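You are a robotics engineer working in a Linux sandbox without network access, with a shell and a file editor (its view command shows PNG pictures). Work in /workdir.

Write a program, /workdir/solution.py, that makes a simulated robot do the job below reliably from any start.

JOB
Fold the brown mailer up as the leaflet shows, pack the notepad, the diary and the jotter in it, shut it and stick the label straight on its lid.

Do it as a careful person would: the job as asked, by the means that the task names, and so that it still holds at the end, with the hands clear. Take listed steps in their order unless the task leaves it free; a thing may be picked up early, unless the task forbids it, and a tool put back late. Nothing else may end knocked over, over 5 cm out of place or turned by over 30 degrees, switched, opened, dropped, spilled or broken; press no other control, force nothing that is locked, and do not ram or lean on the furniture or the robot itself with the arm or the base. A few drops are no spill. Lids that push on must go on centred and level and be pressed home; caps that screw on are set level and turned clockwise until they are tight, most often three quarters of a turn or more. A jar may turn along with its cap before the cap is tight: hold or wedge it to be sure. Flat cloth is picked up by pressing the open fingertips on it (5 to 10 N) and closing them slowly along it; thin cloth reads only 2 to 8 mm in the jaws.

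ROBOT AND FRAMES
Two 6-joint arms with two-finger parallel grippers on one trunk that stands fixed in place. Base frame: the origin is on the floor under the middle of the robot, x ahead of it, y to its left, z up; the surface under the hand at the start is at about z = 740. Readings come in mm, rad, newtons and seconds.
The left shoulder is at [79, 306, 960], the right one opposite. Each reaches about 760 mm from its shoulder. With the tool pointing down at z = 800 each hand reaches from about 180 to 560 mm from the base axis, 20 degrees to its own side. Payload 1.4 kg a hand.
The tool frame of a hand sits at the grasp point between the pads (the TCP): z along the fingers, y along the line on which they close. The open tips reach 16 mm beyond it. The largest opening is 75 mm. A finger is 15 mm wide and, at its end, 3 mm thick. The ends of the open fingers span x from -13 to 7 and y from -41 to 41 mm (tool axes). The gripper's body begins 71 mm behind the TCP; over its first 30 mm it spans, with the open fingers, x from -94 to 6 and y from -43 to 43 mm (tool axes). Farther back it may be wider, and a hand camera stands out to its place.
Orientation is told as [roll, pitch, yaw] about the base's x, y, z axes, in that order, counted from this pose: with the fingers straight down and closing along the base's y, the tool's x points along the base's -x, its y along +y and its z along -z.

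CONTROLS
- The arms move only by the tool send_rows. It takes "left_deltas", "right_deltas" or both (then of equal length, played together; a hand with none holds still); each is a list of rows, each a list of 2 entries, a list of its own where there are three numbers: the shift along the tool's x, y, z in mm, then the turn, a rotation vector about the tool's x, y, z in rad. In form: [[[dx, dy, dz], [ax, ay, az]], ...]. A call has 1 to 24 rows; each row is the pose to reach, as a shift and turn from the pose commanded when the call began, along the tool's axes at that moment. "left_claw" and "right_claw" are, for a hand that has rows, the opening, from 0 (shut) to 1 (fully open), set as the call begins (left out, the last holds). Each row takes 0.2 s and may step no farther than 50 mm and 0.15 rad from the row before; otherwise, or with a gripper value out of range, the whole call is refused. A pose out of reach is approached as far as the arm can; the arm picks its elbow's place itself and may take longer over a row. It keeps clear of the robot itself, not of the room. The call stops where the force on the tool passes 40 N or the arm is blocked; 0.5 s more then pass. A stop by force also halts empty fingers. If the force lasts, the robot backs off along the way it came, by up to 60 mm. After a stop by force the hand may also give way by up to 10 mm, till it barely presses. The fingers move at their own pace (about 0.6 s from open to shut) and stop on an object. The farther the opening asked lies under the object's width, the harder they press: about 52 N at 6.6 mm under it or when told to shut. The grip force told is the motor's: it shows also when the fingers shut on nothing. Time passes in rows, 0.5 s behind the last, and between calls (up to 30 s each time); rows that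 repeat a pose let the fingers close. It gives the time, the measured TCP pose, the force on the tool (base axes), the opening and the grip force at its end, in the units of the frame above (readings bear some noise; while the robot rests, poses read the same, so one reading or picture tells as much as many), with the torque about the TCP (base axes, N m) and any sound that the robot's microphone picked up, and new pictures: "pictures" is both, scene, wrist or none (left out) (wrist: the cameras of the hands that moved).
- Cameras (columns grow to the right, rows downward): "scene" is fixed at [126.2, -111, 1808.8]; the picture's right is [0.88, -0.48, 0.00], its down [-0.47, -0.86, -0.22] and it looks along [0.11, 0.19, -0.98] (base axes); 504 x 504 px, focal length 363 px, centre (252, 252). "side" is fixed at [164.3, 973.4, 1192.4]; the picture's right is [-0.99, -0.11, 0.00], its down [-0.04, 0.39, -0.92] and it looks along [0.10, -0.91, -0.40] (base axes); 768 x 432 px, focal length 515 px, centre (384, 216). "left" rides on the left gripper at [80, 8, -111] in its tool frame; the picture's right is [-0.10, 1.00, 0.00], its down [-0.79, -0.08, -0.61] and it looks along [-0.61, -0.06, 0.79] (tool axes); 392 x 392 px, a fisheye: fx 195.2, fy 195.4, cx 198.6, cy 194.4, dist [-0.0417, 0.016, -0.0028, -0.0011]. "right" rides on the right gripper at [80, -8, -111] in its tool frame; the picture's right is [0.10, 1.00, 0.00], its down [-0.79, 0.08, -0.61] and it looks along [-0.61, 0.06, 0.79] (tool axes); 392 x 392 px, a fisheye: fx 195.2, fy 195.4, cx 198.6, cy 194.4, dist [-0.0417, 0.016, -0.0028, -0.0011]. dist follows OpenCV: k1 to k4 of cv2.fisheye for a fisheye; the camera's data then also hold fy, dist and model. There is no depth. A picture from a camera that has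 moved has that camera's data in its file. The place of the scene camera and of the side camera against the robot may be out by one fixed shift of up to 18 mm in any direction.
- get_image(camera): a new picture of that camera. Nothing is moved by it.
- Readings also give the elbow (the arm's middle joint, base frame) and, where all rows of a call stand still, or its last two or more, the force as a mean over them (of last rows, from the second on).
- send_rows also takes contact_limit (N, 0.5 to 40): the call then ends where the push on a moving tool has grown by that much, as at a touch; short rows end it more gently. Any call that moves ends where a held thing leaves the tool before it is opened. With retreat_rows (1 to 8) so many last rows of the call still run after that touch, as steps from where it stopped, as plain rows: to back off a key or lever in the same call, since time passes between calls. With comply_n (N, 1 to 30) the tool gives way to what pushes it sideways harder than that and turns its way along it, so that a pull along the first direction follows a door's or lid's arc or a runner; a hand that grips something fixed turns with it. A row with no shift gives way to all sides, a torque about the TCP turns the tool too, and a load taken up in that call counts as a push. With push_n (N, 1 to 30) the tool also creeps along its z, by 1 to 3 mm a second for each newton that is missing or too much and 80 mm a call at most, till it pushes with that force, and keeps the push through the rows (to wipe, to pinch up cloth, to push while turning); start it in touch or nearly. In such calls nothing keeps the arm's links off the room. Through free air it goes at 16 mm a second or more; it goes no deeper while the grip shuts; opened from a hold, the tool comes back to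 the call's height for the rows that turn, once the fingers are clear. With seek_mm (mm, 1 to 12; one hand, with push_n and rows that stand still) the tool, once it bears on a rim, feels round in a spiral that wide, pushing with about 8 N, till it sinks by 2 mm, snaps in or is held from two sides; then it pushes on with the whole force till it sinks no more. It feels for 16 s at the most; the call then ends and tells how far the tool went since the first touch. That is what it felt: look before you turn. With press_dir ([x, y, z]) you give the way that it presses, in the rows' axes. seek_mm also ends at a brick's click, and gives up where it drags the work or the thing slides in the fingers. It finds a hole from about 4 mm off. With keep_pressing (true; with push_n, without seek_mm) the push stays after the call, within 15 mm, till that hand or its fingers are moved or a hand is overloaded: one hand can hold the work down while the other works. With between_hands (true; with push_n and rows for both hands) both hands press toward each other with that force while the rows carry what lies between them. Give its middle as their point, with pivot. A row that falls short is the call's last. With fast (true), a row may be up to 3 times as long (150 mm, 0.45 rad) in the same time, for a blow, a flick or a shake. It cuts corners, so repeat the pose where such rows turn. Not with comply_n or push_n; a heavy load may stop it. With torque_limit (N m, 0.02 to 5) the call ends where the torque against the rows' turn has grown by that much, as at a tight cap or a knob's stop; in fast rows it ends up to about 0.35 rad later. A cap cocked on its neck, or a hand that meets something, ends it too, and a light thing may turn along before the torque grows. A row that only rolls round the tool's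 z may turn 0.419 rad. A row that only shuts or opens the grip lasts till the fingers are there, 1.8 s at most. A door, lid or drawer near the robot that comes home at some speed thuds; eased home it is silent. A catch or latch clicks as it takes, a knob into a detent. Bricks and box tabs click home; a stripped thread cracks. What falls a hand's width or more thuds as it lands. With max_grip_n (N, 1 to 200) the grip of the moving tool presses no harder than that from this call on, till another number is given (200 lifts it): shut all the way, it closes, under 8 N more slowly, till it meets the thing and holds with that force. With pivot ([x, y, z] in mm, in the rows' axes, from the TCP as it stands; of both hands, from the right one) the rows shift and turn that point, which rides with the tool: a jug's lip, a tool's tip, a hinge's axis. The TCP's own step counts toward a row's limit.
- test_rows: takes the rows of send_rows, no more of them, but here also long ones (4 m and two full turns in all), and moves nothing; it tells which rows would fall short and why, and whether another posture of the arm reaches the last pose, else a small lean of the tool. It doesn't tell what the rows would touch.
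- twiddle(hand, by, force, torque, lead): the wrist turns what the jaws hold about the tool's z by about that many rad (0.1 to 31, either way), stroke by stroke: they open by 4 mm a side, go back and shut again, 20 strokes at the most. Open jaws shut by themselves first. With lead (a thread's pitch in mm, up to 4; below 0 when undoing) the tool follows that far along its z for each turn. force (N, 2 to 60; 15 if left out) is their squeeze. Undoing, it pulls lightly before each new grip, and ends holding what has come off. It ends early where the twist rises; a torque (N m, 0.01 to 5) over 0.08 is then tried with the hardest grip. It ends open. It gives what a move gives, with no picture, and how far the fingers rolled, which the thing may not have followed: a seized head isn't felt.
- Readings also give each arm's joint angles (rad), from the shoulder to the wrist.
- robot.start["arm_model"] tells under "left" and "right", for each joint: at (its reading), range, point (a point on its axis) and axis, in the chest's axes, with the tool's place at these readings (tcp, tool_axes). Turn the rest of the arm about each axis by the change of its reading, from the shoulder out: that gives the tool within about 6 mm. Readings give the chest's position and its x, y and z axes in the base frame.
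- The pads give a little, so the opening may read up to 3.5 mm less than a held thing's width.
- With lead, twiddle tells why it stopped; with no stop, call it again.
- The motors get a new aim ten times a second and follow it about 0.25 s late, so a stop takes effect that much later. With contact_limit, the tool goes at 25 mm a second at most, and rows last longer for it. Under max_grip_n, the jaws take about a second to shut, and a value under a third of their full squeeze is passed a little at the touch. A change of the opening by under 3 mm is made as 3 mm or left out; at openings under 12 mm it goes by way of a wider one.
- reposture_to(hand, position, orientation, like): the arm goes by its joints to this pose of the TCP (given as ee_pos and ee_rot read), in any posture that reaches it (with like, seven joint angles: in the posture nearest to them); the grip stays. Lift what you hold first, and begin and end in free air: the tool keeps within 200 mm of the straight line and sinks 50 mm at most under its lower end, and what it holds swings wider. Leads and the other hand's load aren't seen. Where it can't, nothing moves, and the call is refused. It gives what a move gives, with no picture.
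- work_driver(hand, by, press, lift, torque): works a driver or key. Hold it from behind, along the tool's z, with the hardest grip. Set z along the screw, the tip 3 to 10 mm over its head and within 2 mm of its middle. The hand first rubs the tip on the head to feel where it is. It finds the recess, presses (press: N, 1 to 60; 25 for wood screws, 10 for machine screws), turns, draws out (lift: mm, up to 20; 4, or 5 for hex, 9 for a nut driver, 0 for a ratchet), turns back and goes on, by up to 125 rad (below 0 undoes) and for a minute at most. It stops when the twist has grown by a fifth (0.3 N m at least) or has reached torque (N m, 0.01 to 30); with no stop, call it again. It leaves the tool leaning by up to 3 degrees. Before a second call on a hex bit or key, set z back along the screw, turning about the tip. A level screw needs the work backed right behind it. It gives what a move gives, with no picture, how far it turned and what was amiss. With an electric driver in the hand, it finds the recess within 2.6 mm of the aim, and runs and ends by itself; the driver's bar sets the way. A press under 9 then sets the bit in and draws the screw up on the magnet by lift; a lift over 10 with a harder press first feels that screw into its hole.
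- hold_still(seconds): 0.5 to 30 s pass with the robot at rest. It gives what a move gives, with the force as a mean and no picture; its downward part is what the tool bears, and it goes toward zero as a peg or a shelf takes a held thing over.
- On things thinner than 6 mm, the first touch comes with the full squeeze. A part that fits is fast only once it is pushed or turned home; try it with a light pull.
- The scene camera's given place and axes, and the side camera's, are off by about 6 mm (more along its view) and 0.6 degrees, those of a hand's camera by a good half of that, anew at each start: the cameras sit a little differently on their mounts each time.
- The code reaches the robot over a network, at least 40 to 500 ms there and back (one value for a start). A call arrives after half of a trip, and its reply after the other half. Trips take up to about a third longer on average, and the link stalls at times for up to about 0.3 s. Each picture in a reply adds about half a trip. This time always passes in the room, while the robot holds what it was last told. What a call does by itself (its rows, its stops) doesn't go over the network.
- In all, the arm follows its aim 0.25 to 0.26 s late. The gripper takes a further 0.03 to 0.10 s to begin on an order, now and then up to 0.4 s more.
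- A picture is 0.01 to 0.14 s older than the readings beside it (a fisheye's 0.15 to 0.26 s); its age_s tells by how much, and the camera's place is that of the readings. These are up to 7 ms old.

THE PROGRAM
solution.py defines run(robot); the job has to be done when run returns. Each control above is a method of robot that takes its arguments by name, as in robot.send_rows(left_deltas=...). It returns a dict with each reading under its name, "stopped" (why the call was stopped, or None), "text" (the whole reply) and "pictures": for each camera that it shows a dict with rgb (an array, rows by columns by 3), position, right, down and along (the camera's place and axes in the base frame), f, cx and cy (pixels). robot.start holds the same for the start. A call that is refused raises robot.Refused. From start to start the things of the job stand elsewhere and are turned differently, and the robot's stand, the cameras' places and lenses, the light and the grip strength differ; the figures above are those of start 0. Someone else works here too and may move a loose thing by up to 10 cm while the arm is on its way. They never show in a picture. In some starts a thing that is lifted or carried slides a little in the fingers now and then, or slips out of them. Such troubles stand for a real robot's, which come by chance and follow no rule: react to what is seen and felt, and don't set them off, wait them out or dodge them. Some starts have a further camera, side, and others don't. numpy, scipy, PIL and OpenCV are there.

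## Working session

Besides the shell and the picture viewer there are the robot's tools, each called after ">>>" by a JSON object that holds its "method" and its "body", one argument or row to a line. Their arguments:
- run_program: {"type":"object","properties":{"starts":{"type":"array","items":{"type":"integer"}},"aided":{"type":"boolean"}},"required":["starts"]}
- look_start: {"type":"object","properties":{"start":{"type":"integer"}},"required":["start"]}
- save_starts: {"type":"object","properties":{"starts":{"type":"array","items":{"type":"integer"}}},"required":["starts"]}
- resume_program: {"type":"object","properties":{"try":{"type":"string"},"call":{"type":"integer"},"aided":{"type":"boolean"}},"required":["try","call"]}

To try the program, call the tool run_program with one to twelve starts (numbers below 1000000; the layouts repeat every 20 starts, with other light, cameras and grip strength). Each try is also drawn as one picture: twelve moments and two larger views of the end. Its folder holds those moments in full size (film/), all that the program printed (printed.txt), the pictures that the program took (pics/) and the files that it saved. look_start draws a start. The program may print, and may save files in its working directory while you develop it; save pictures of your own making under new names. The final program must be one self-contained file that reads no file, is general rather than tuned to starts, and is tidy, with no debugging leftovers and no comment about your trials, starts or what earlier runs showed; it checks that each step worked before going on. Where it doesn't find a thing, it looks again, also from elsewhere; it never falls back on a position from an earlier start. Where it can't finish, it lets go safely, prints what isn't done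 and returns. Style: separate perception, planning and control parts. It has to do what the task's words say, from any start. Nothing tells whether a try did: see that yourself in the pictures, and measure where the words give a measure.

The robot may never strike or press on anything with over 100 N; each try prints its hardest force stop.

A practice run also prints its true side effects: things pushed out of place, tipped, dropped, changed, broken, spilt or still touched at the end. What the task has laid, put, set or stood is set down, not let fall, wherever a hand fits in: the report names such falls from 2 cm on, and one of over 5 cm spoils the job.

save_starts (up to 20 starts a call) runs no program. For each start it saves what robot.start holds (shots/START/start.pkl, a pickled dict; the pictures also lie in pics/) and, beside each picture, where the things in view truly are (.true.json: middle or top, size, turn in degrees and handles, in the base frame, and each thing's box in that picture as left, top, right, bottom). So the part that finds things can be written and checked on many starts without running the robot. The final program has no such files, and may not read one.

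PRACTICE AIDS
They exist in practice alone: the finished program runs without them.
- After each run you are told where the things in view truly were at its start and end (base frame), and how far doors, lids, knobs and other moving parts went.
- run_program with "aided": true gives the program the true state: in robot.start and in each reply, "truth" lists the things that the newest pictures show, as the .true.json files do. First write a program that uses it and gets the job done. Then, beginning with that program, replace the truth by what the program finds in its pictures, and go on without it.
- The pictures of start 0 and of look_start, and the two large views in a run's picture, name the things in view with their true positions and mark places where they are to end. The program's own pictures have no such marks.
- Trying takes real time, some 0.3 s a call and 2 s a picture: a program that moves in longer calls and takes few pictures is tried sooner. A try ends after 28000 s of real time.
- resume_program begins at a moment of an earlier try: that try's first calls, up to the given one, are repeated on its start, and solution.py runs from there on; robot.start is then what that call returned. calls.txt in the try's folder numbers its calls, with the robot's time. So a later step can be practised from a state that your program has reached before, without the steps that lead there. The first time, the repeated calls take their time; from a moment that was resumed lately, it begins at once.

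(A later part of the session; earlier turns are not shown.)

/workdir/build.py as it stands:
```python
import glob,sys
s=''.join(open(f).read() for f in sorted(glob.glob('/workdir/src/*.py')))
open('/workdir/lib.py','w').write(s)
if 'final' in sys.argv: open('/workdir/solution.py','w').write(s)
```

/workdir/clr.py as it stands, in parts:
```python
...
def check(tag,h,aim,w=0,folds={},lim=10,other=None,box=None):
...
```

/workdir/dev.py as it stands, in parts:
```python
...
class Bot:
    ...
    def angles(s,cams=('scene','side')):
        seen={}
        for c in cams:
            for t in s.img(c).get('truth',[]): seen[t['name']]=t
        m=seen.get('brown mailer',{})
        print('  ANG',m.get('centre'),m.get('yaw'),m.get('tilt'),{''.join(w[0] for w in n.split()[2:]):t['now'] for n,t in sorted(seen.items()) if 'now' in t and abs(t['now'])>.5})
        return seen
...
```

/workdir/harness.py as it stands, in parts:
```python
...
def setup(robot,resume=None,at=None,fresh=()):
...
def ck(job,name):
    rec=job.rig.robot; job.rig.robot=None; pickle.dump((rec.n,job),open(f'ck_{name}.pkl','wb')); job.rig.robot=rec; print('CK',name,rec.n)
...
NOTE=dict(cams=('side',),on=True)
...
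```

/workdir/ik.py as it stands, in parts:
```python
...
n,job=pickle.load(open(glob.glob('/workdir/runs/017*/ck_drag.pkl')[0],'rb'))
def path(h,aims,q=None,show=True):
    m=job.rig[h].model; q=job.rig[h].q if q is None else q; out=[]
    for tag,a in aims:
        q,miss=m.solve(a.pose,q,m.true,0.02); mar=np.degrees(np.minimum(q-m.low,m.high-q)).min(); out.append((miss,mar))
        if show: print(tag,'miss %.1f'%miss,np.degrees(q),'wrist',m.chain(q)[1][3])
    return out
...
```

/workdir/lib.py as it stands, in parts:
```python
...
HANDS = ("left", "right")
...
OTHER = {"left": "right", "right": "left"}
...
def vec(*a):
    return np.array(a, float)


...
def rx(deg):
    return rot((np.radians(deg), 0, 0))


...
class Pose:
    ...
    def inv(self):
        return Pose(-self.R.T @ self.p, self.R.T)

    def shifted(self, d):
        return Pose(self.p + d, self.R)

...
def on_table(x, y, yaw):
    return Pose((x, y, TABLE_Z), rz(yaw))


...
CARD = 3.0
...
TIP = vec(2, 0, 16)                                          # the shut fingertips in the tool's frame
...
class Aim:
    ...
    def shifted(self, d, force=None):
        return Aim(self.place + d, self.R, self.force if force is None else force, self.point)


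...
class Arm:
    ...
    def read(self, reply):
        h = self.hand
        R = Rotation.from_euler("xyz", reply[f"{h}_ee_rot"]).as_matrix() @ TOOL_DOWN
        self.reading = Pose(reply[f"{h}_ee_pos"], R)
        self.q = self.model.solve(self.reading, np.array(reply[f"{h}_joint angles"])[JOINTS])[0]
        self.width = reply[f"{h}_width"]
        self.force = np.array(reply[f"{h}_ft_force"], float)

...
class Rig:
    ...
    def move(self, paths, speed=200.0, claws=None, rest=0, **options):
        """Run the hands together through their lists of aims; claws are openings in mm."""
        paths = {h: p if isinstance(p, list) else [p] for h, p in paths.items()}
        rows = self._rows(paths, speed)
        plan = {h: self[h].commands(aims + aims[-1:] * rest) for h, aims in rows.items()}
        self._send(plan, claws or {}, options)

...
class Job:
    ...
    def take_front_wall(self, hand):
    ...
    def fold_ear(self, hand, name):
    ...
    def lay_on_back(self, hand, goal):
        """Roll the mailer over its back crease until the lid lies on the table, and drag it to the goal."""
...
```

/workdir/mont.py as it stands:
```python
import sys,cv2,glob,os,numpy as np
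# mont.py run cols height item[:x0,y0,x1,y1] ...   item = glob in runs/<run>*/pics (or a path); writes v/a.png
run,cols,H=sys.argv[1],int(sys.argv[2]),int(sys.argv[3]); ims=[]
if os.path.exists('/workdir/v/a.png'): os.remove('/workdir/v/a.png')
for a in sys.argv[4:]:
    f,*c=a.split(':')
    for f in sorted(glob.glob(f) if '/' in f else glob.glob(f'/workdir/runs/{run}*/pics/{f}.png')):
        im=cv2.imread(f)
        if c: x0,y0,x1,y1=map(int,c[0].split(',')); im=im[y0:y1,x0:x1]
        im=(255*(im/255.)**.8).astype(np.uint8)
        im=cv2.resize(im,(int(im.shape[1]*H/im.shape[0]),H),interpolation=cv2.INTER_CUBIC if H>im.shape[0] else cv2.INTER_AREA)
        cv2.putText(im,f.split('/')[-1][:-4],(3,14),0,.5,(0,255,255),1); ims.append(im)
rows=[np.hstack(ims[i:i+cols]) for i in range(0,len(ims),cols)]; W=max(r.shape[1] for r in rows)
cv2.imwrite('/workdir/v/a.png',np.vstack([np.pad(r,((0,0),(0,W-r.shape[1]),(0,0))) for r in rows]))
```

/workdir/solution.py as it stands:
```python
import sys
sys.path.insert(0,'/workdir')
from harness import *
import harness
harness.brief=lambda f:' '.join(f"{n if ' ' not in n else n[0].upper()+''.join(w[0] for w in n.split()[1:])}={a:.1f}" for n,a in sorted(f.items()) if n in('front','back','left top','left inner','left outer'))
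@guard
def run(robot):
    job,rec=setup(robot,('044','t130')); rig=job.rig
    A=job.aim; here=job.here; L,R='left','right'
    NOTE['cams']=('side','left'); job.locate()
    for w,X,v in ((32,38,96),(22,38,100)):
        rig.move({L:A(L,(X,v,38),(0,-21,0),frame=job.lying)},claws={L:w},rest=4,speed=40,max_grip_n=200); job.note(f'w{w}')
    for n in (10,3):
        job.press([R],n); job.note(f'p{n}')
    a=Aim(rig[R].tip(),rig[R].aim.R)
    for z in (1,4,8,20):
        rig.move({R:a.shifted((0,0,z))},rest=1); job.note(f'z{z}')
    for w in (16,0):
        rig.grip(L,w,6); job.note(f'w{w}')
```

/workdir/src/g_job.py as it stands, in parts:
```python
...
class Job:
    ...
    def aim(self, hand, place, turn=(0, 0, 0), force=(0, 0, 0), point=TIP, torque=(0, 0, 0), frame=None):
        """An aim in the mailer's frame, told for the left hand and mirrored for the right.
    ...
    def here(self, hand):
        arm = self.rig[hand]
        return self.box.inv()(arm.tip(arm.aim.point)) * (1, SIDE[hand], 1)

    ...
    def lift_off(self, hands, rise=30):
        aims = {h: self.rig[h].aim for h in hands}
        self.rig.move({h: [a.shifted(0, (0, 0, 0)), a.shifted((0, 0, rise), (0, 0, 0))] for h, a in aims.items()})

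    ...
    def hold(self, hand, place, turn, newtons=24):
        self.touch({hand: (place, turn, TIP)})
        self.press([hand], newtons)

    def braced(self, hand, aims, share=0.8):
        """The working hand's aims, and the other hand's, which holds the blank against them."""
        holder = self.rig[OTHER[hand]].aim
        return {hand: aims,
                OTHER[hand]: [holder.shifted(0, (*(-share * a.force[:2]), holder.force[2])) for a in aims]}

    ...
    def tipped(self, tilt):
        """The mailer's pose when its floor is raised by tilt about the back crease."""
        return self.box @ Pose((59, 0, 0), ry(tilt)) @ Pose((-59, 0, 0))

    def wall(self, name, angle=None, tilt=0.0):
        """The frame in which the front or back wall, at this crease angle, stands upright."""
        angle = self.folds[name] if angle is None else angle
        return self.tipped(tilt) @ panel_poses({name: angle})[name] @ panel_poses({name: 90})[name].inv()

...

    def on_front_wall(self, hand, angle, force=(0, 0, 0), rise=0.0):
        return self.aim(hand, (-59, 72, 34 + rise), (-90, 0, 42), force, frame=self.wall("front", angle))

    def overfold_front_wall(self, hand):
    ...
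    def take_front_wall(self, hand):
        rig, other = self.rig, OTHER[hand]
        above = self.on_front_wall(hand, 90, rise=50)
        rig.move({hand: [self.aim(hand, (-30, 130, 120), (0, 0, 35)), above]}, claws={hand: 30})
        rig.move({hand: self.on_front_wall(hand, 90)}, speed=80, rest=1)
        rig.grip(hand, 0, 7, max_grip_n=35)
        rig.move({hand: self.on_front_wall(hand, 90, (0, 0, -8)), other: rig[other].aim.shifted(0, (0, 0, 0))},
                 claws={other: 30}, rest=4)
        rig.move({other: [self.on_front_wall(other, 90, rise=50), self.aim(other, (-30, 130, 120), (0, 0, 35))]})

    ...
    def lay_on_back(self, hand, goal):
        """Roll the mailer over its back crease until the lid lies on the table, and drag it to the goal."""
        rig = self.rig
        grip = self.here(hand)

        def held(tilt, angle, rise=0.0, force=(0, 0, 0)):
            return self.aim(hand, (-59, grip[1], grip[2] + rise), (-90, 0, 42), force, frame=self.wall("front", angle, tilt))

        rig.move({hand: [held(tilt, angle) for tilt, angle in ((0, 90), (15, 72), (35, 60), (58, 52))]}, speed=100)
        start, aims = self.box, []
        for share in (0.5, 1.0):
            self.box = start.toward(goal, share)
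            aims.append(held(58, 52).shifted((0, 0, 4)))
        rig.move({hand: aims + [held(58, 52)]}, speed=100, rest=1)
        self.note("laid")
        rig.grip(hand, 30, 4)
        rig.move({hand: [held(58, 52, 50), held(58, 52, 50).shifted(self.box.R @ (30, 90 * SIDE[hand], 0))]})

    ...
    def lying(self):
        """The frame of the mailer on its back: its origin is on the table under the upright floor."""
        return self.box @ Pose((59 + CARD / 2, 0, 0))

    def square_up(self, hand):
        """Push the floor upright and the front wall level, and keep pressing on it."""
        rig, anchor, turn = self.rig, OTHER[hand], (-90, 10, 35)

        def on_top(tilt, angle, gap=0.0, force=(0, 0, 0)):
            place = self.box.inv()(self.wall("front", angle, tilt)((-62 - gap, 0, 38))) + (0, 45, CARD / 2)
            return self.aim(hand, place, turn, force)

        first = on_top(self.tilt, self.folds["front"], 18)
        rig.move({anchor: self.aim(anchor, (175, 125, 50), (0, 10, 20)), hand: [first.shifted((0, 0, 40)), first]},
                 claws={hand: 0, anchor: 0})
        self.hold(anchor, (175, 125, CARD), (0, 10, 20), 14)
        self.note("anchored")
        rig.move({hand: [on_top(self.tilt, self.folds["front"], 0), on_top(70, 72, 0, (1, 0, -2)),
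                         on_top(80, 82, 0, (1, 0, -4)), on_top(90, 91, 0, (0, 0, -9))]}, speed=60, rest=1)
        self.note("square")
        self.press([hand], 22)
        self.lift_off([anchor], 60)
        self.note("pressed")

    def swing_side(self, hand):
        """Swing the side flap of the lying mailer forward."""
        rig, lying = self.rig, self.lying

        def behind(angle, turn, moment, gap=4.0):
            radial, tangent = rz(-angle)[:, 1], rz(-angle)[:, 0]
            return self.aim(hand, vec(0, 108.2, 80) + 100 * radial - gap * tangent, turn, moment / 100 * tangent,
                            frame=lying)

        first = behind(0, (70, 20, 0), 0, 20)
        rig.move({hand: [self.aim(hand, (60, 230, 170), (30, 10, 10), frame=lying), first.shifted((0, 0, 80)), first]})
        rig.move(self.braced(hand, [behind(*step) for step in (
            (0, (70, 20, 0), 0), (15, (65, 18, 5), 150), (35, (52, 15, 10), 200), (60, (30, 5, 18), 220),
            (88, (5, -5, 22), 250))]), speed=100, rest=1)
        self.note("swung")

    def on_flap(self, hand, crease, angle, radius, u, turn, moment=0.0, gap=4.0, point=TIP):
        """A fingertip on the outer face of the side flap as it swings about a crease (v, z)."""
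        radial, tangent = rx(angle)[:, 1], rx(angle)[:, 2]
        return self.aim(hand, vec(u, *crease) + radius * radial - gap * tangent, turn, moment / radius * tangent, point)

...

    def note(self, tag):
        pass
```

```bash
cd /workdir && cat runs/051*/log.txt; python3 mont.py 051 2 600 'p*w22_left' 'p*z20_left'
```

```text
resumed at 161 off 0.3
  TRUE[163] loc [314.5  58.8  61.5] ypr [ 7.9 91.3  0.3] back=91.3 front=91.5 Lo=89.9 | ~Li=67.0 Lt=69.8
     box [254.7  50.9] 7.9 tilt 91.3
 [164] w32 l [104.4  94.5  42. ] e[ 5.9 -1.5  4. ] r2 F[ 6.2 -1.9  1. ] w32 | r [ 86.6 -56.9 116.4] e[ 9.4 -5.9 -3.6] r3 F[-1.7  2.7 18.7] w0
  TRUE[166] w32 [313.9  58.7  61.4] ypr [ 8.1 91.2  0.3] back=91.3 front=91.4 Lo=88.8 Lt=71.7 | ~Li=67.0
 [167] w22 l [104.8  98.9  41.9] e[ 6.3 -1.1  3.9] r1 F[ 4.5 -2.4  1.7] w22 | r [ 86.9 -57.3 116.5] e[ 9.7 -6.2 -3.5] r3 F[-1.1  3.  17.3] w0
  TRUE[169] w22 [314.   58.2  61.5] ypr [ 8.1 91.4  0.4] back=91.4 front=91.4 Lo=89.4 Lt=71.7 | ~Li=67.0
 [170] p10 l [104.8  98.9  41.9] e[ 6.3 -1.1  3.9] r1 F[ 4.2 -1.8  2.4] w22 | r [ 87.6 -53.2 118.8] e[0.7 4.  2.3] r1 F[-2.8 -1.1 11.5] w0
  TRUE[172] p10 [314.1  58.2  61.5] ypr [ 8.1 91.5  0.4] back=91.4 front=91.4 Lo=89.4 Lt=71.7 | ~Li=67.0
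 [173] p3 l [104.7  99.   42. ] e[ 6.2 -1.   4. ] r1 F[ 4.3 -2.   1.5] w22 | r [ 86.  -50.6 120.8] e[-1.6  2.7  2. ] r1 F[-4.7 -3.6  3.5] w0
  TRUE[175] p3 [313.8  58.5  61.5] ypr [ 8.  91.4  0.3] back=91.4 front=88.8 Lo=89.4 Lt=71.5 | ~Li=67.0
 [176] z1 l [104.6  99.   42. ] e[ 6.1 -1.   4. ] r1 F[ 3.6 -2.1  2.1] w22 | r [ 86.1 -48.7 123.5] e[0.1 1.9 1.7] r0 F[-1.8 -2.4 -1.1] w0
  TRUE[178] z1 [313.5  58.6  61.7] ypr [ 7.9 91.5  0.2] back=91.2 front=82.8 Lo=89.4 Lt=71.4 | ~Li=67.0
 [179] z4 l [104.5  99.   42. ] e[ 6. -1.  4.] r1 F[ 4.1 -1.4  1.3] w22 | r [ 86.  -49.3 124.7] e[ 0.   1.3 -0.1] r0 F[-0.6 -0.6 -1.9] w0
  TRUE[181] z4 [311.3  58.7  61.9] ypr [ 6.8 91.3  0.2] back=90.9 front=82.1 Lo=88.6 Lt=71.1 | ~Li=67.0
 [182] z8 l [103.8  99.5  41.8] e[ 5.3 -0.5  3.8] r1 F[ 4.3 -1.8  1.9] w22 | r [ 85.4 -49.6 128.5] e[-0.6  0.9 -0.3] r0 F[ 1.1 -0.7 -1.9] w0
  TRUE[184] z8 [308.7  59.2  61. ] ypr [ 6.  89.7  0. ] back=89.7 front=81.8 Lo=88.4 Lt=70.8 | ~Li=67.0
 [185] z20 l [103.8  99.5  41.8] e[ 5.3 -0.5  3.8] r1 F[ 4.1 -2.7  1.2] w22 | r [ 86.4 -49.3 140.6] e[ 0.4  1.2 -0.3] r0 F[ 0.6  0.  -2.3] w0
  TRUE[187] z20 [308.7  59.2  61.1] ypr [ 6.  89.7 -0. ] back=89.7 front=81.8 Lo=88.4 Lt=70.8 | ~Li=67.0
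 [188] w16 l [101.5 100.1  41.8] e[3.  0.1 3.8] r1 F[ 1.2 -0.7  1.5] w14 | r [ 86.5 -49.2 140.9] e[0.5 1.3 0. ] r0 F[-0.2  0.2 -2.7] w0
  TRUE[190] w16 [306.4  56.4  61. ] ypr [ 6.3 89.8  0. ] back=89.8 front=82.0 Lo=89.1 Lt=68.4 | ~Li=67.0
 [191] w0 l [101.3 100.4  41.8] e[2.8 0.4 3.8] r1 F[ 1.6 -0.9  0.3] w8 | r [ 86.6 -49.2 141.1] e[0.6 1.4 0.2] r0 F[ 0.3 -0.7 -1.7] w0
  TRUE[193] w0 [308.6  53.9  61.2] ypr [ 7.4 89.8 -0.1] back=89.8 front=82.6 Lo=90.0 Lt=69.8 | ~Li=67.0
```

```bash
cd /workdir
python3 - <<'EOF'
s=open('src/g_job.py').read()
i=s.index("    def square_up"); j=s.index("    def note")
s=s[:i]+'''    def square_up(self, hand):
        """Push the floor upright and the front wall level, and keep pressing on it."""
        rig, anchor, turn = self.rig, OTHER[hand], (-90, 10, 42)

        def on_top(tilt, angle, gap=0.0, force=(0, 0, 0)):
            place = self.box.inv()(self.wall("front", angle, tilt)((-62 - gap, 0, 46))) + (0, -18, CARD / 2)
            return self.aim(hand, place, turn, force)

        first = on_top(self.tilt, self.folds["front"], 18)
        rig.move({anchor: self.aim(anchor, (175, 125, 50), (0, 10, 20)), hand: [first.shifted((0, 0, 40)), first]},
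                 claws={hand: 0, anchor: 0})
        self.hold(anchor, (175, 125, CARD), (0, 10, 20), 14)
        self.note("anchored")
        rig.move({hand: [on_top(self.tilt, self.folds["front"], 0), on_top(68, 72, 0, (2.5, 0, -2)),
                         on_top(78, 83, 0, (3, 0, -5)), on_top(90, 91, 0, (3, 0, -10))]}, speed=60, rest=1)
        self.note("square")
        rig.move({hand: on_top(90, 91, 0, (1, 0, -24))})
        self.lift_off([anchor], 60)
        self.note("pressed")

    def on_side(self, hand, angles, radius, u, turn, moment=0.0, drag=0.0, gap=4.5, point=TIP, tilt=0.0):
        """A fingertip on the inner wall's outer face, at the angles of the side's three creases."""
        place = vec(u, 108.2, CARD / 2)
        for angle, length in zip(np.cumsum(angles), (58.1, 6.9, radius)):
            radial, tangent = rx(angle)[:, 1], rx(angle)[:, 2]
            place = place + length * radial
        force = moment / (radius + (65 if angles[1] < 10 else 7)) * (tangent + drag * radial)
        frame = self.box.inv() @ self.tipped(tilt)
        return self.aim(hand, frame(place - gap * tangent), turn, frame.R @ force, point)

    def raise_side(self, hand):
        """Swing the side flap up once, so that it stays half raised and keeps the ears in."""
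        rig, holder, low = self.rig, OTHER[hand], (0, 8, 48)
        rig.move({hand: [self.aim(hand, (-30, 260, 90), low), self.aim(hand, (-30, 250, 28), low)],
                  holder: self.on_front_wall(holder, 90).shifted((0, 0, 55))}, speed=120, rest=1)
        self.note("lifted")
        rig.move({hand: self.aim(hand, (-30, 208, 27), low)}, speed=80, rest=1)
        sweep = [self.on_side(hand, (angle, 0, 0), 36, u, turn, moment) for angle, u, turn, moment in (
            (17, -28, low, 200), (35, -22, low, 220), (60, -15, (0, 12, 44), 240), (85, -10, (0, 20, 30), 260))]
        rig.move({hand: sweep[0], holder: self.on_front_wall(holder, 80, (0, 0, -18))}, speed=60, rest=1)
        self.note("under")
        rig.move(self.braced(hand, sweep), speed=100, rest=1)
        self.note("raised")
        back = [a.shifted(0, (0, 0, 0)) for a in sweep[:0:-1]]
        rig.move(self.braced(hand, back + [self.aim(hand, (-22, 250, 75), low), self.aim(hand, (-22, 250, 150), low)]))
        rig.move({holder: self.on_front_wall(holder, 90, (0, 0, -8))})

    def roll_lying(self, hand):
        rig, finger = self.rig, TIP - (0, 22, 0)

        def on(angles, turn, moment=0.0, drag=0.0, gap=4.5, u=14):
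            return self.on_side(hand, angles, 24, u, turn, moment, drag, gap, finger, 90)

        rest = self.folds[f"{hand} outer"]
        first = on((rest, 0, 0), (40, 15, 18), gap=16)
        rig.move({hand: [self.aim(hand, (120, 200, 190), (20, 10, 15)), first.shifted((0, 0, 100)), first]},
                 claws={hand: 44})
        self.note("behind")
        rig.move(self.braced(hand, [on((rest, 0, 0), (40, 15, 18)), on((70, 3, 3), (22, 5, 22), 150),
                                    on((90, 8, 6), (5, -5, 22), 280)]), speed=80, rest=1)
        self.note("swung")
        for step in (((90, 35, 12), (10, -8, 16), 230, 0.2), ((90, 65, 14), (15, -11, 9), 260, 0.4),
                     ((90, 90, 18), (15, -14, 3), 280, 0.5), ((90, 92, 48), (10, -20, 0), 280, 0.5)):
            rig.move(self.braced(hand, [on(*step)]), speed=40, rest=1)
            self.note("roll")

'''+s[j:]
s=s.replace("""        self.note("laid")
""","")
open('src/g_job.py','w').write(s)
EOF
python3 build.py; cat ik.py; cat > t20.py <<'EOF'
from clr import *
job.box=on_table(270,60,0); L,R='left','right'
base={'front':91,'back':91,'left front ear':90,'left back ear':90,'right front ear':88,'right back ear':88,'right outer':48}
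finger=TIP-(0,22,0)
H=job.aim(R,(60.5+46,-18,119.5),(-90,10,42)); o=check('hold',R,H,0,base,box=job.tipped(91),lim=8)
for ang,turn,gap in (((48,0,0),(40,15,18),16),((48,0,0),(40,15,18),4.5),((70,3,3),(22,5,22),4.5),((90,8,6),(5,-5,22),4.5),((90,35,12),(10,-8,16),4.5),((90,65,14),(15,-11,9),4.5),((90,90,18),(15,-14,3),4.5),((90,92,48),(10,-20,0),4.5)):
    f=dict(base,**dict(zip(('left outer','left top','left inner'),ang)))
    a=job.on_side(L,ang,24,14,turn,0,0,gap,finger,90); print(job.lying.inv()(a.place),end=' ')
    check(str(ang),L,a,44,f,box=job.tipped(91),other=o,lim=6)
job.box=on_table(366,104,0)
base={'front':80,'back':68,'left front ear':86,'left back ear':76,'right front ear':87,'right back ear':73}
for h in HANDS:
  o=check('hold',OTHER[h],job.on_front_wall(OTHER[h],80),3,base,lim=0)
  for angle,u,turn in ((17,-28,(0,8,48)),(35,-22,(0,8,48)),(60,-15,(0,12,44)),(85,-10,(0,20,30))):
    check(str(angle),h,job.on_side(h,(angle,0,0),36,u,turn),0,dict(base,**{h+' outer':angle}),other=o,lim=6)
EOF
python3 t20.py
```

```text
import pickle,glob
from lib import *
np.set_printoptions(precision=0,suppress=True,linewidth=200)
n,job=pickle.load(open(glob.glob('/workdir/runs/017*/ck_drag.pkl')[0],'rb'))
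def path(h,aims,q=None,show=True):
    m=job.rig[h].model; q=job.rig[h].q if q is None else q; out=[]
    for tag,a in aims:
        q,miss=m.solve(a.pose,q,m.true,0.02); mar=np.degrees(np.minimum(q-m.low,m.high-q)).min(); out.append((miss,mar))
        if show: print(tag,'miss %.1f'%miss,np.degrees(q),'wrist',m.chain(q)[1][3])
    return out
if __name__=='__main__':
    m=job.rig['left'].model; print(np.degrees(m.low),np.degrees(m.high))
    for bx in (345,400):
        job.box=on_table(bx,0,0)
        def at(u0,b,r,roll,T=(0,0,60)):
            t=np.radians(b); a=job.aim('left',vec(u0,84,1.5)+r*vec(np.cos(t),0,np.sin(t)),T); a.R=a.R@rz(roll); return b,a
        path('left',[at(-59,b,234,b) for b in (0,30,60,80,100)])
        path('left',[at(59,b,112,b) for b in (0,45,90,120,140,165)])
hold r  J5:68 
[ 55. 180.  45.] (48, 0, 0) l  J3:46 
[ 63. 171.  45.] (48, 0, 0) l  J3:47 f-/Li:3
[ 83. 140.  45.] (70, 3, 3) l  J4:54 f-/Li:2
[ 89. 106.  45.] (90, 8, 6) l  J4:38 f-/Li:2
[83. 90. 45.] (90, 35, 12) l  J4:34 f-/Li:1
[70. 79. 45.] (90, 65, 14) l  J4:29 f-/Li:2 OTHER:50
[55. 77. 45.] (90, 90, 18) l  J4:24 f-/Li:3 OTHER:33
[42. 82. 45.] (90, 92, 48) l  J4:16 f-/front:4 f-/Li:4 OTHER:35
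hold r  J3:44 f+/front:-0
17 l  J4:41 f+/Li:-0 f-/Li:1
35 l  J4:39 f+/Li:-1 f-/Li:-1
60 l  J5:42 f-/Li:-1
85 l  J3:43 f-/Li:3
hold l  J3:22 f-/front:-0
17 r  J3:44 f+/Ri:1 f-/Ri:-0
35 r  J5:45 f+/Ri:-1 f-/Ri:-1
60 r  J3:47 f+/Ri:-1
85 r  J3:54 f+/Ri:3
```

```bash
cd /workdir && ls runs/043*/; cat runs/043*/solution.py 2>/dev/null | head -30; cat runs/043*/log.txt | head -20; cat runs/041*/log.txt | tail -12
```

```text
calls.txt
ck_clamped.pkl
ck_free.pkl
ck_raised.pkl
ck_rears.pkl
film
film.png
log.txt
pics
printed.txt
solution.py
import sys
sys.path.insert(0,'/workdir')
from harness import *
@guard
def run(robot):
    job,rec=setup(robot,('041','lears')); rig=job.rig
    A=job.aim; here=job.here; L,R='left','right'
    NOTE['on']=False
    job.take_front_wall(L); job.locate()
    job.box=on_table(372,105,0); rig.move({L:[rig[L].aim.shifted((0,0,2),(0,0,0)),job.on_front_wall(L,90,rise=2),job.on_front_wall(L,90,(0,0,-8))]},speed=80,rest=1); job.locate()
    job.fold_ear(R,'front'); job.fold_ear(R,'back'); job.locate(); ck(job,'rears')
    NOTE['on']=True
    job.raise_side(R); ck(job,'raised')
    rig.move(job.braced(R,[job.on_flap(R,(108.2,1.5),a,100,-8,(0,15,40)) for a in (70,50,35)]))
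    rig.move({R:A(R,(-10,230,110),(0,15,40))})
    rig.move({L:job.on_front_wall(L,90)},claws={L:40},rest=3)
    rig.move({L:[job.on_front_wall(L,80,rise=15),job.on_front_wall(L,75,rise=60)]},speed=60); job.locate(); ck(job,'free')
    NOTE['cams']=('side',)
    job.clamp_walls(L); ck(job,'clamped'); snap(job,'end',('left','right'))
resumed at 108 off 0.4
  TRUE[116] loc [383.7 -21.1   0.6] ypr [1.2 0.  0. ] front=89 Lbe=76 Lfe=87 Rfe=1 | ~back=58 Lw=13
  TRUE[119] loc [366.2 104.3   0.3] ypr [-0.5  0.1  0.1] back=59 front=89 Lbe=76 Lfe=87 Rfe=1 | ~Lw=13 Ro=1
  TRUE[127] loc [366.3 104.3   0.6] ypr [-0.6  0.1  0. ] front=89 Lbe=76 Lfe=87 Rbe=74 | ~back=56 Lw=13 Rfe=1
CK rears 127
 [128] lifted l [-52.   72.4  59.8] e[2.  0.2 1.8] r1 F[ 0.3  0.5 -2.5] w3 | r [ -29.6 -246.2    6.2] e[-4.6 -0.2 -1.8] r1 F[-0.9  0.3  2.3] w0
  TRUE[129] lifted [366.3 104.7  15.1] ypr [-0.3 13.9 -0.1] front=75 Lbe=76 Lfe=87 Rfe=88 | ~back=56 Lw=13 Rbe=74
 [131] under l [-56.7  76.4  30.5] e[-2.6  4.3 -3.5] r1 F[-0.   1.   9.2] w3 | r [ -28.  -215.7    3. ] e[-3.  -3.7 -4. ] r1 F[ 1.7 -2.6  1.8] w0
  TRUE[132] under [364.3 109.1   0.3] ypr [ 0.1 -0.1  0. ] front=90 Lbe=76 Lfe=87 Li=2 Lo=5 Lt=2 Rfe=87 Ri=3 Ro=5 Rt=3 | ~back=57 Lw=13 Rbe=74
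 [133] raised l [-56.2  75.2  31. ] e[-2.1  3.  -3. ] r1 F[-0.   2.5  9.8] w3 | r [  -8.3 -108.1  106.4] e[-0.3  7.6  5.1] r2 F[-0.3 -2.2 -3.7] w0
  TRUE[134] raised [367.  110.1   0.4] ypr [ 1.5 -0.1  0. ] front=90 Lbe=76 Lfe=87 Lo=5 Lt=2 Rbe=85 Rfe=89 Ri=7 Ro=82 Rt=7 | ~back=57 Lw=13
CK raised 134
  TRUE[140] loc [368.3 111.    1.2] ypr [0.5 0.1 0.3] front=63 Lbe=76 Lfe=80 Lo=4 Lt=3 Rbe=74 Rfe=87 Ri=1 Ro=39 Rt=1 | ~back=57 Lw=13
CK free 140
 [145] railed l [-40.3 118.   20.6] e[-43.7  13.  -39.4] r12 F[-4.8 -0.7 15.5] w74 | r [ -14.7 -237.7  111.6] e[ 1.7 -1.2  1.6] r1 F[-0.7  1.  -1.4] w0
  TRUE[146] railed [410.  125.1   0.6] ypr [ 7.4 -0.  -0.1] back=65 front=34 Lbe=75 Lfe=66 Li=13 Lt=5 Rfe=87 Ri=1 Rt=1 | ~Lw=13 Rbe=74 Ro=37
 [147] closing l [-30.  125.3  12.4] e[-33.   20.3 -45.6] r13 F[-4.  -1.6 12. ] w67 | r [ -14.6 -237.8  111.7] e[ 1.8 -1.3  1.7] r1 F[ 0.5  0.3 -1.4] w0
  TRUE[148] closing [415.7 129.8   0.4] ypr [ 7.1 -0.  -0.1] back=65 front=36 Lbe=75 Lfe=68 Li=10 Lt=7 Rfe=87 Ri=1 Rt=1 | ~Lw=13 Rbe=74 Ro=37
 [149] closing l [-29.4 125.2  11.8] e[-32.   20.2 -44.2] r13 F[-5.1 -0.8 13.5] w64 | r [ -14.6 -237.8  111.7] e[ 1.8 -1.3  1.7] r1 F[ 0.   0.6 -2.4] w0
  TRUE[150] closing [416.8 130.    0.6] ypr [7.4 0.  0. ] back=65 front=38 Lbe=75 Lfe=68 Li=10 Lt=7 Rfe=87 Ri=1 Rt=1 | ~Lw=13 Rbe=74 Ro=37
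CK raised 136
  TRUE[142] loc [370.7  19.7   0.4] ypr [0.5 0.1 0. ] front=63 Lbe=76 Lfe=77 Rfe=87 Ri=-1 Rt=26 | ~back=59 Lw=13
CK free 142
 [145] railed l [ -2.7 104.9  60.4] e[-4.7 -0.1  0.4] r1 F[-0.7  2.2 14.9] w74 | r [ -12.1 -237.3  110.4] e[ 1.  -1.5  0.4] r0 F[ 0.3  0.9 -2.2] w0
  TRUE[147] railed [371.   19.7   0.4] ypr [0.3 0.1 0. ] back=62 front=61 Lbe=77 Lfe=78 Lw=13 Ri=-1 Rt=26 | ~Rfe=87
 [148] closing l [ -4.2 104.7  57.5] e[-5.4 -0.3  1.5] r3 F[ 0.   1.8 21.3] w57 | r [ -12.  -237.3  110.6] e[ 1.1 -1.5  0.6] r0 F[ 0.5  1.  -2.2] w0
  TRUE[150] closing [371.1  19.5   0.6] ypr [ 0.3 -0.1 -0. ] back=68 front=68 Lbe=77 Lfe=80 Lw=13 Ri=-1 | ~Rfe=87 Ro=-1 Rt=29
 [151] closing l [  3.3 105.4  50. ] e[ 2.7  0.4 -0. ] r2 F[ 1.   1.7 19.5] w38 | r [ -11.9 -237.4  110.7] e[ 1.2 -1.6  0.7] r0 F[ 0.5  1.1 -2.2] w0
  TRUE[153] closing [367.9  18.9   1. ] ypr [-0.2  0.  -0.2] back=61 front=89 Lbe=76 Lfe=78 Lo=1 Lw=13 Ri=-1 Rt=26 | ~Rfe=87
 [154] closing l [ -0.6 105.1  46.9] e[-0.6  0.1  1.9] r3 F[ 1.   2.4 21.1] w22 | r [ -11.8 -237.4  110.8] e[ 1.3 -1.6  0.8] r0 F[ 0.7  0.4 -1.3] w0
  TRUE[156] closing [366.6  18.5   0.4] ypr [-0.4 -0.1  0. ] back=61 front=92 Lbe=75 Lfe=78 Lw=13 Ri=-1 Rt=26 | ~Rfe=87
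CK clamped 156
```

```bash
cd /workdir && cat > solution.py <<'EOF'
import sys
sys.path.insert(0,'/workdir')
from harness import *
@guard
def run(robot):
    job,rec=setup(robot,('041','lears')); rig=job.rig
    A=job.aim; here=job.here; L,R='left','right'
    job.locate(); job.raise_side(L); job.locate()
    job.take_front_wall(L); job.locate()
    job.box=on_table(372,105,0); rig.move({L:[rig[L].aim.shifted((0,0,2),(0,0,0)),job.on_front_wall(L,90,rise=2),job.on_front_wall(L,90,(0,0,-8))]},speed=80,rest=1); job.locate()
    NOTE['on']=False
    job.fold_ear(R,'front'); job.fold_ear(R,'back'); job.locate()
    NOTE['on']=True
    job.raise_side(R); job.locate(); ck(job,'flaps')
    job.lay_on_back(L,on_table(270,60,0)); job.locate(); ck(job,'laid')
    job.square_up(R); job.locate(); ck(job,'square')
    job.roll_lying(L); ck(job,'rolled')
EOF
```

```text
(no output)
```

>>> {"method": "resume_program", "body": {
  "try": "runs/041_start15",
  "call": 108,
  "aided": true
}}

```text
start 15: the program ran to its end; ended at 274 s after 66 calls; force stops 0; side effects: order box left inner is still touched; picture: runs/052_start15/film.png
truly, at the start (base frame, mm): brown mailer middle [322.0, -11.0, 741.0], turned -82.0 degrees; notepad middle [342.0, 322.0, 748.0], turned -13.0 degrees; brown mailer inside top [326.0, -10.0, 743.0], turned -82.0 degrees; diary middle [472.0, 390.0, 748.0], turned 6.0 degrees; jotter middle [472.0, 270.0, 748.0], turned -127.0 degrees; label middle [506.0, -268.0, 815.0], turned -88.0 degrees; brown mailer front wall middle [235.0, -23.0, 741.0], turned to 0.0 degrees (shut 90.0, open 0.0); brown mailer left inner wall middle [295.0, 189.0, 741.0], turned to 0.0 degrees (shut 90.0, open 0.0); brown mailer right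 front ear middle [254.0, -153.0, 741.0], turned to -0.0 degrees (shut 90.0, open 0.0); brown mailer right outer wall middle [341.0, -147.0, 741.0], turned to 0.0 degrees (shut 90.0, open 0.0); brown mailer left wall top middle [299.0, 157.0, 741.0], turned to 0.0 degrees (shut 90.0, open 0.0); brown mailer left back ear middle [390.0, 131.0, 741.0], turned to 0.0 degrees (shut 90.0, open 0.0); brown mailer left front ear middle [219.0, 107.0, 741.0], turned to -0.0 degrees (shut 90.0, open 0.0); brown mailer back wall middle [410.0, 1.0, 741.0], turned to -0.0 degrees (shut 90.0, open 0.0); brown mailer left outer wall middle [304.0, 125.0, 741.0], turned to 0.0 degrees (shut 90.0, open 0.0); brown mailer right wall top middle [345.0, -179.0, 741.0], turned to 0.0 degrees (shut 90.0, open 0.0)
truly, at the end (base frame, mm): brown mailer middle [312.0, 11.0, 801.0], turned -115.0 degrees; notepad middle [337.0, 365.0, 748.0], turned -1.0 degrees; brown mailer inside top [314.0, 10.0, 797.0], turned -115.0 degrees; diary middle [472.0, 390.0, 748.0], turned 6.0 degrees; jotter middle [479.0, 282.0, 748.0], turned -136.0 degrees; label middle [506.0, -268.0, 815.0], turned -88.0 degrees; brown mailer left front ear middle [382.0, 97.0, 854.0], turned to 83.6 degrees (shut 90.0, open 0.0); brown mailer left inner wall middle [407.0, 180.0, 804.0], turned to 3.9 degrees (shut 90.0, open 0.0); brown mailer left wall top middle [379.0, 166.0, 800.0], turned to 42.0 degrees (shut 90.0, open 0.0); brown mailer left outer wall middle [367.0, 137.0, 800.0], turned to -7.3 degrees (shut 90.0, open 0.0); brown mailer front wall middle [323.0, 6.0, 876.0], turned to 64.1 degrees (shut 90.0, open 0.0); brown mailer left back ear middle [397.0, 102.0, 765.0], turned to 58.6 degrees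 (shut 90.0, open 0.0); brown mailer left lid wing middle [477.0, 63.0, 745.0], turned to 6.9 degrees (shut 90.0, open 0.0); brown mailer back wall middle [348.0, -6.0, 742.0], turned to 79.0 degrees (shut 90.0, open 0.0); brown mailer lid middle [426.0, -43.0, 742.0], turned to 0.4 degrees (shut 90.0, open 0.0); brown mailer right front ear middle [290.0, -97.0, 854.0], turned to 85.9 degrees (shut 90.0, open 0.0)
truly, parts that move: brown mailer front wall turns from 90 (shut) to 0 (open) degrees: 0 at the start, 0 to 92.4 on the way, 64.1 at the end; brown mailer left inner wall turns from 90 (shut) to 0 (open) degrees: 0 at the start, -0.1 to 6.6 on the way, 3.9 at the end; brown mailer right front ear turns from 90 (shut) to 0 (open) degrees: -0 at the start, -0 to 165.4 on the way, 85.9 at the end; brown mailer right outer wall turns from 90 (shut) to 0 (open) degrees: 0 at the start, 0 to 73.7 on the way, 34 at the end; brown mailer left wall top turns from 90 (shut) to 0 (open) degrees: 0 at the start, -1 to 42.9 on the way, 42 at the end; brown mailer left back ear turns from 90 (shut) to 0 (open) degrees: 0 at the start, 0 to 75.7 on the way, 58.6 at the end; brown mailer left front ear turns from 90 (shut) to 0 (open) degrees: -0 at the start, -0 to 87.1 on the way, 83.6 at the end; brown mailer back wall turns from 90 (shut) to 0 (open) degrees: -0 at the start, -0 to 101.2 on the way, 79 at the end
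```

```bash
cd /workdir && cat runs/052*/log.txt
```

```text
resumed at 108 off 0.4
  TRUE[110] loc [385.7 -21.7   0.5] ypr [0.5 0.1 0. ] back=58 front=88 Lbe=76 Lfe=87 Lw=13 Rfe=1 | ~
 [111] lifted l [-31.6 250.4  27. ] e[-1.6  0.4 -1. ] r0 F[0.8 1.6 0.4] w0 | r [-58.2 -72.8  89. ] e[ 0.8 -0.8 -0. ] r0 F[-0.2  1.  -1.9] w3
  TRUE[112] lifted [372.2 -40.4  28.9] ypr [ 0.4 28.1  0. ] back=58 front=62 Rfe=1 | ~Lbe=76 Lfe=87 Lw=13
 [114] under l [-27.9 203.   29.8] e[ 0.1 -3.1  3.1] r1 F[-0.7 -0.7 -1. ] w0 | r [-79.5 -81.9  27. ] e[-14.8  -9.9  -6.5] r4 F[-3.3 -5.9 27.9] w3
  TRUE[115] under [366.  -48.4   0.6] ypr [-1. -0. -0.] back=58 front=83 Lbe=76 Lfe=87 Li=1 Lo=1 Lt=1 Rfe=1 | ~Lw=13
 [116] raised l [-12.4 112.1 107.1] e[-2.4 -9.4  5.3] r2 F[ 0.4 -0.5 -2.8] w0 | r [-79.6 -80.9  27.1] e[-14.9  -8.9  -6.4] r4 F[-5.2 -9.5 26. ] w3
  TRUE[117] raised [366.1 -48.    0.6] ypr [-0.9  0.  -0.1] front=83 Lbe=76 Lfe=87 Li=1 Lo=1 Lt=1 Lw=13 Rfe=1 | ~back=58
  TRUE[121] loc [369.9 -42.7   0.4] ypr [-0.4 -0.1 -0.1] back=58 front=92 Lfe=87 Li=1 Rfe=1 | ~Lbe=76 Lo=2 Lt=-1 Lw=13
  TRUE[128] loc [367.3 -41.5   0.6] ypr [ 0.7  0.  -0. ] front=89 Lbe=76 Lfe=87 Li=1 Lt=1 Rfe=1 | ~back=59 Lw=13
  TRUE[131] loc [365.  103.3   0.3] ypr [-1.1  0.   0.1] back=59 front=89 Lbe=76 Lfe=87 Li=1 Lo=1 Lt=1 Lw=13 | ~Rfe=1 Ro=1
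  TRUE[139] loc [365.  103.7   0.4] ypr [-1.   0.  -0.1] front=89 Lbe=76 Lfe=87 Lo=1 Lt=1 Rbe=74 | ~back=58 Li=1 Lw=13 Rfe=1
 [140] lifted l [-57.4  73.3  89.3] e[1.6 1.3 0.3] r1 F[ 0.2  1.  -2.7] w3 | r [ -32.7 -250.1   26.7] e[-2.7 -0.1 -1.3] r0 F[-0.1 -1.6  2.1] w0
  TRUE[141] lifted [353.1 104.4  30.1] ypr [-1.  29.4 -0. ] front=60 Lbe=76 Lfe=87 Li=1 Lt=1 Rfe=86 | ~back=57 Lw=13 Rbe=74
 [143] under l [-81.7  87.3  26.1] e[-17.1  15.3  -7.4] r6 F[-2.8  8.  30. ] w3 | r [ -30.2 -207.2   23.9] e[-2.2 -1.1 -2.8] r1 F[-2.8 -3.9  0.2] w0
  TRUE[144] under [345.4 118.7   0.6] ypr [ 1.2 -0.1  0. ] front=84 Lbe=76 Lfe=87 Li=2 Lo=6 Lt=2 Rfe=86 Ri=6 Ro=10 Rt=6 | ~back=58 Lw=13 Rbe=74
 [145] raised l [-81.4  85.7  25.6] e[-16.7  13.7  -7.9] r6 F[-3.8  8.3 28.1] w3 | r [ -10.7 -113.9  107.6] e[-0.7  7.6  5.9] r2 F[-0.3 -1.6 -3.6] w0
  TRUE[146] raised [347.1 118.7   0.8] ypr [ 1.7 -0.1 -0.1] front=83 Lbe=76 Lfe=87 Lo=6 Lt=3 Rbe=80 Rfe=86 Ri=7 Ro=74 Rt=8 | ~back=58 Li=2 Lw=13
  TRUE[150] loc [349.2 112.    0.4] ypr [ 0.6 -0.1  0. ] back=58 front=92 Lbe=76 Lfe=87 Li=2 Lo=6 Lt=3 Lw=13 Ri=1 Rt=1 | ~Rbe=80 Rfe=86 Ro=34
CK flaps 150
  TRUE[156] loc [295.6  62.6  50.9] ypr [ 0.2 57.1  0.1] Lbe=76 Lfe=84 Li=1 Lo=1 Lt=1 Rbe=74 Rfe=86 Ri=1 Ro=34 Rt=1 | ~back=58 front=60 Lw=13
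     box [268.6  62.6] 0.2 tilt 57.1
CK laid 156
 [160] anchored l [172.6 126.9   3.2] e[-0.8  1.7 -1.4] r1 F[ 3.4  1.2 12.5] w0 | r [ -3.1  17.1 149.3] e[-1.1 -0.9 -1.3] r0 F[-0.1 -1.3  1.1] w0
  TRUE[161] anchored [296.   62.8  51.5] ypr [ 0.  57.9 -0.1] back=57 front=60 Lbe=76 Lfe=84 Li=1 Lo=1 Lt=1 Rfe=86 | ~Rbe=74 Ri=1 Ro=34 Rt=1
 [162] square l [172.8 126.9   3.2] e[-0.7  1.7 -1.4] r1 F[ 3.7 -0.  11.3] w0 | r [103.    9.3 115.8] e[-2.1 -8.7 -5.9] r2 F[-6.2 -3.2 10.8] w0
  TRUE[163] square [333.7  62.9  60.6] ypr [ 0.  96.4 -0. ] back=96 front=92 Lbe=75 Lfe=84 Lo=-26 Lt=-1 Rbe=72 Rfe=86 | ~Li=1 Ri=1 Ro=34 Rt=1
 [165] pressed l [172.8 125.5  63.3] e[-0.6  0.3 -1.3] r0 F[-0.5  0.2 -2.1] w0 | r [115.9   8.5 106.2] e[ 10.9  -9.5 -15.5] r3 F[ 0.3 -1.  19.2] w0
  TRUE[166] pressed [336.3  62.8  60.2] ypr [ 0.1 98.8  0. ] back=99 front=92 Lbe=69 Lfe=84 Lo=-22 Lt=-1 Lw=7 Rfe=86 | ~Rbe=72 Ri=1 Ro=34 Rt=1
  TRUE[168] loc [336.6  62.8  60.3] ypr [ 0.  99.1 -0. ] back=99 front=92 Lbe=69 Lfe=84 Lo=-22 Lt=-1 Lw=7 Rfe=86 | ~Rbe=72 Ri=1 Ro=34 Rt=1
     box [268.2  62.8] 0.0 tilt 99.1
CK square 168
 [169] behind l [ 11.7 185.5  45.6] e[-0.2  1.   0.6] r0 F[0.1 1.1 3. ] w44 | r [120.6   8.6 103.9] e[ 15.2  -9.5 -17.8] r3 F[ 1.7  0.2 17.1] w0
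  TRUE[170] behind [338.5  62.8  59.9] ypr [  0.  101.1   0.1] back=101 front=92 Lbe=64 Lfe=84 Li=7 Lo=-22 Lt=7 Rbe=64 Rfe=86 | ~Lw=7 Ri=1 Ro=34 Rt=1
   [171] stopped in row 14 (right hand): the arm was blocked (hand on something outside); the commanded pose is now the measured one
EXC Blocked stopped in row 14 (right hand): the arm was blocked (hand on something outside); the commanded pose is now the measured one [('run', 17), ('roll_lying', 1046), ('move', 648), ('_send', 717)]
 [171] at exc l [104.  155.4  39.8] e[0. 0. 0.] r0 F[-2.   0.5  0.6] w44 | r [142.1   3.5 109.3] e[0. 0. 0.] r0 F[1.2 0.7 0.9] w0
  TRUE[174] exc ([312.0, 11.0, 801.0], -25.0, 80) back=79 front=64 Lbe=59 Lfe=84 Li=4 Lo=-7 Lt=42 Lw=7 Rfe=86
```

```bash
cd /workdir
python3 - <<'EOF'
s=open('src/g_job.py').read()
s=s.replace('''    def on_front_wall(self, hand, angle, force=(0, 0, 0), rise=0.0):
        return self.aim(hand, (-59, 72, 34 + rise), (-90, 0, 42), force, frame=self.wall("front", angle))
''','''    def on_front_wall(self, hand, angle, force=(0, 0, 0), rise=0.0, tilt=0.0, at=(72, 34)):
        return self.aim(hand, (-59, at[0], at[1] + rise), (-90, 0, 42), force, frame=self.wall("front", angle, tilt))
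''')
i=s.index("    def raise_side"); j=s.index("    def roll_lying")
s=s[:i]+'''    def raise_side(self, hand):
        """Swing the side flap up once, so that it stays half raised and keeps the ears in."""
        rig, holder, low = self.rig, OTHER[hand], (0, 8, 48)
        at = self.here(holder)[1:]
        rig.move({holder: self.on_front_wall(holder, 90, at=at)})
        rig.move({hand: [self.aim(hand, (-30, 260, 90), low), self.aim(hand, (-30, 250, 28), low)],
                  holder: self.on_front_wall(holder, 62, tilt=28, at=at)}, speed=120, rest=1)
        self.note("lifted")
        rig.move({hand: self.aim(hand, (-30, 206, 27), low)}, speed=80, rest=1)
        sweep = [self.on_side(hand, (angle, 0, 0), 36, u, turn, moment) for angle, u, turn, moment in (
            (17, -28, low, 200), (35, -22, low, 220), (60, -15, (0, 12, 44), 260), (90, -10, (0, 20, 30), 350))]
        rig.move({hand: sweep[0].shifted(0, (0, 0, 0)), holder: self.on_front_wall(holder, 82, rise=-1, at=at)},
                 speed=80, rest=1)
        rig.move({hand: sweep[0], holder: self.on_front_wall(holder, 82, (0, 0, -14), at=at)}, rest=1)
        self.note("under")
        rig.move(self.braced(hand, sweep), speed=100, rest=1)
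        self.note("raised")
        back = [a.shifted(0, (0, 0, 0)) for a in sweep[:0:-1]]
        rig.move(self.braced(hand, back + [self.aim(hand, (-22, 250, 75), low), self.aim(hand, (-22, 250, 150), low)]))
        rig.move({holder: self.on_front_wall(holder, 90, (0, 0, -8), at=at)})

'''+s[j:]
s=s.replace('''        rig.move({hand: [on_top(self.tilt, self.folds["front"], 0), on_top(68, 72, 0, (2.5, 0, -2)),
                         on_top(78, 83, 0, (3, 0, -5)), on_top(90, 91, 0, (3, 0, -10))]}, speed=60, rest=1)
        self.note("square")
        rig.move({hand: on_top(90, 91, 0, (1, 0, -24))})
''','''        rig.move({hand: [on_top(self.tilt, self.folds["front"], 0), on_top(68, 72, 0, (2.5, 0, -2)),
                         on_top(77, 83, 0, (2, 0, -5)), on_top(84, 91, 0, (0, 0, -13))]}, speed=60, rest=1)
        self.note("square")
''')
s=s.replace('''        self.note("swung")
        for step''','''        self.note("swung")
        holder = OTHER[hand]
        top = self.here(holder)
        rig.move({holder: self.aim(holder, (106.5, top[1], 119.5), (-90, 10, 42), (0, 0, -24))}, rest=1)
        self.note("pressed")
        for step''')
s=s.replace('''        rig.move({other: [self.on_front_wall(other, 90, rise=50),''','''        rig.move({other: [rig[other].aim.shifted((0, 0, 50)),''')
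open('src/g_job.py','w').write(s)
EOF
python3 build.py
```

```text
(no output)
```

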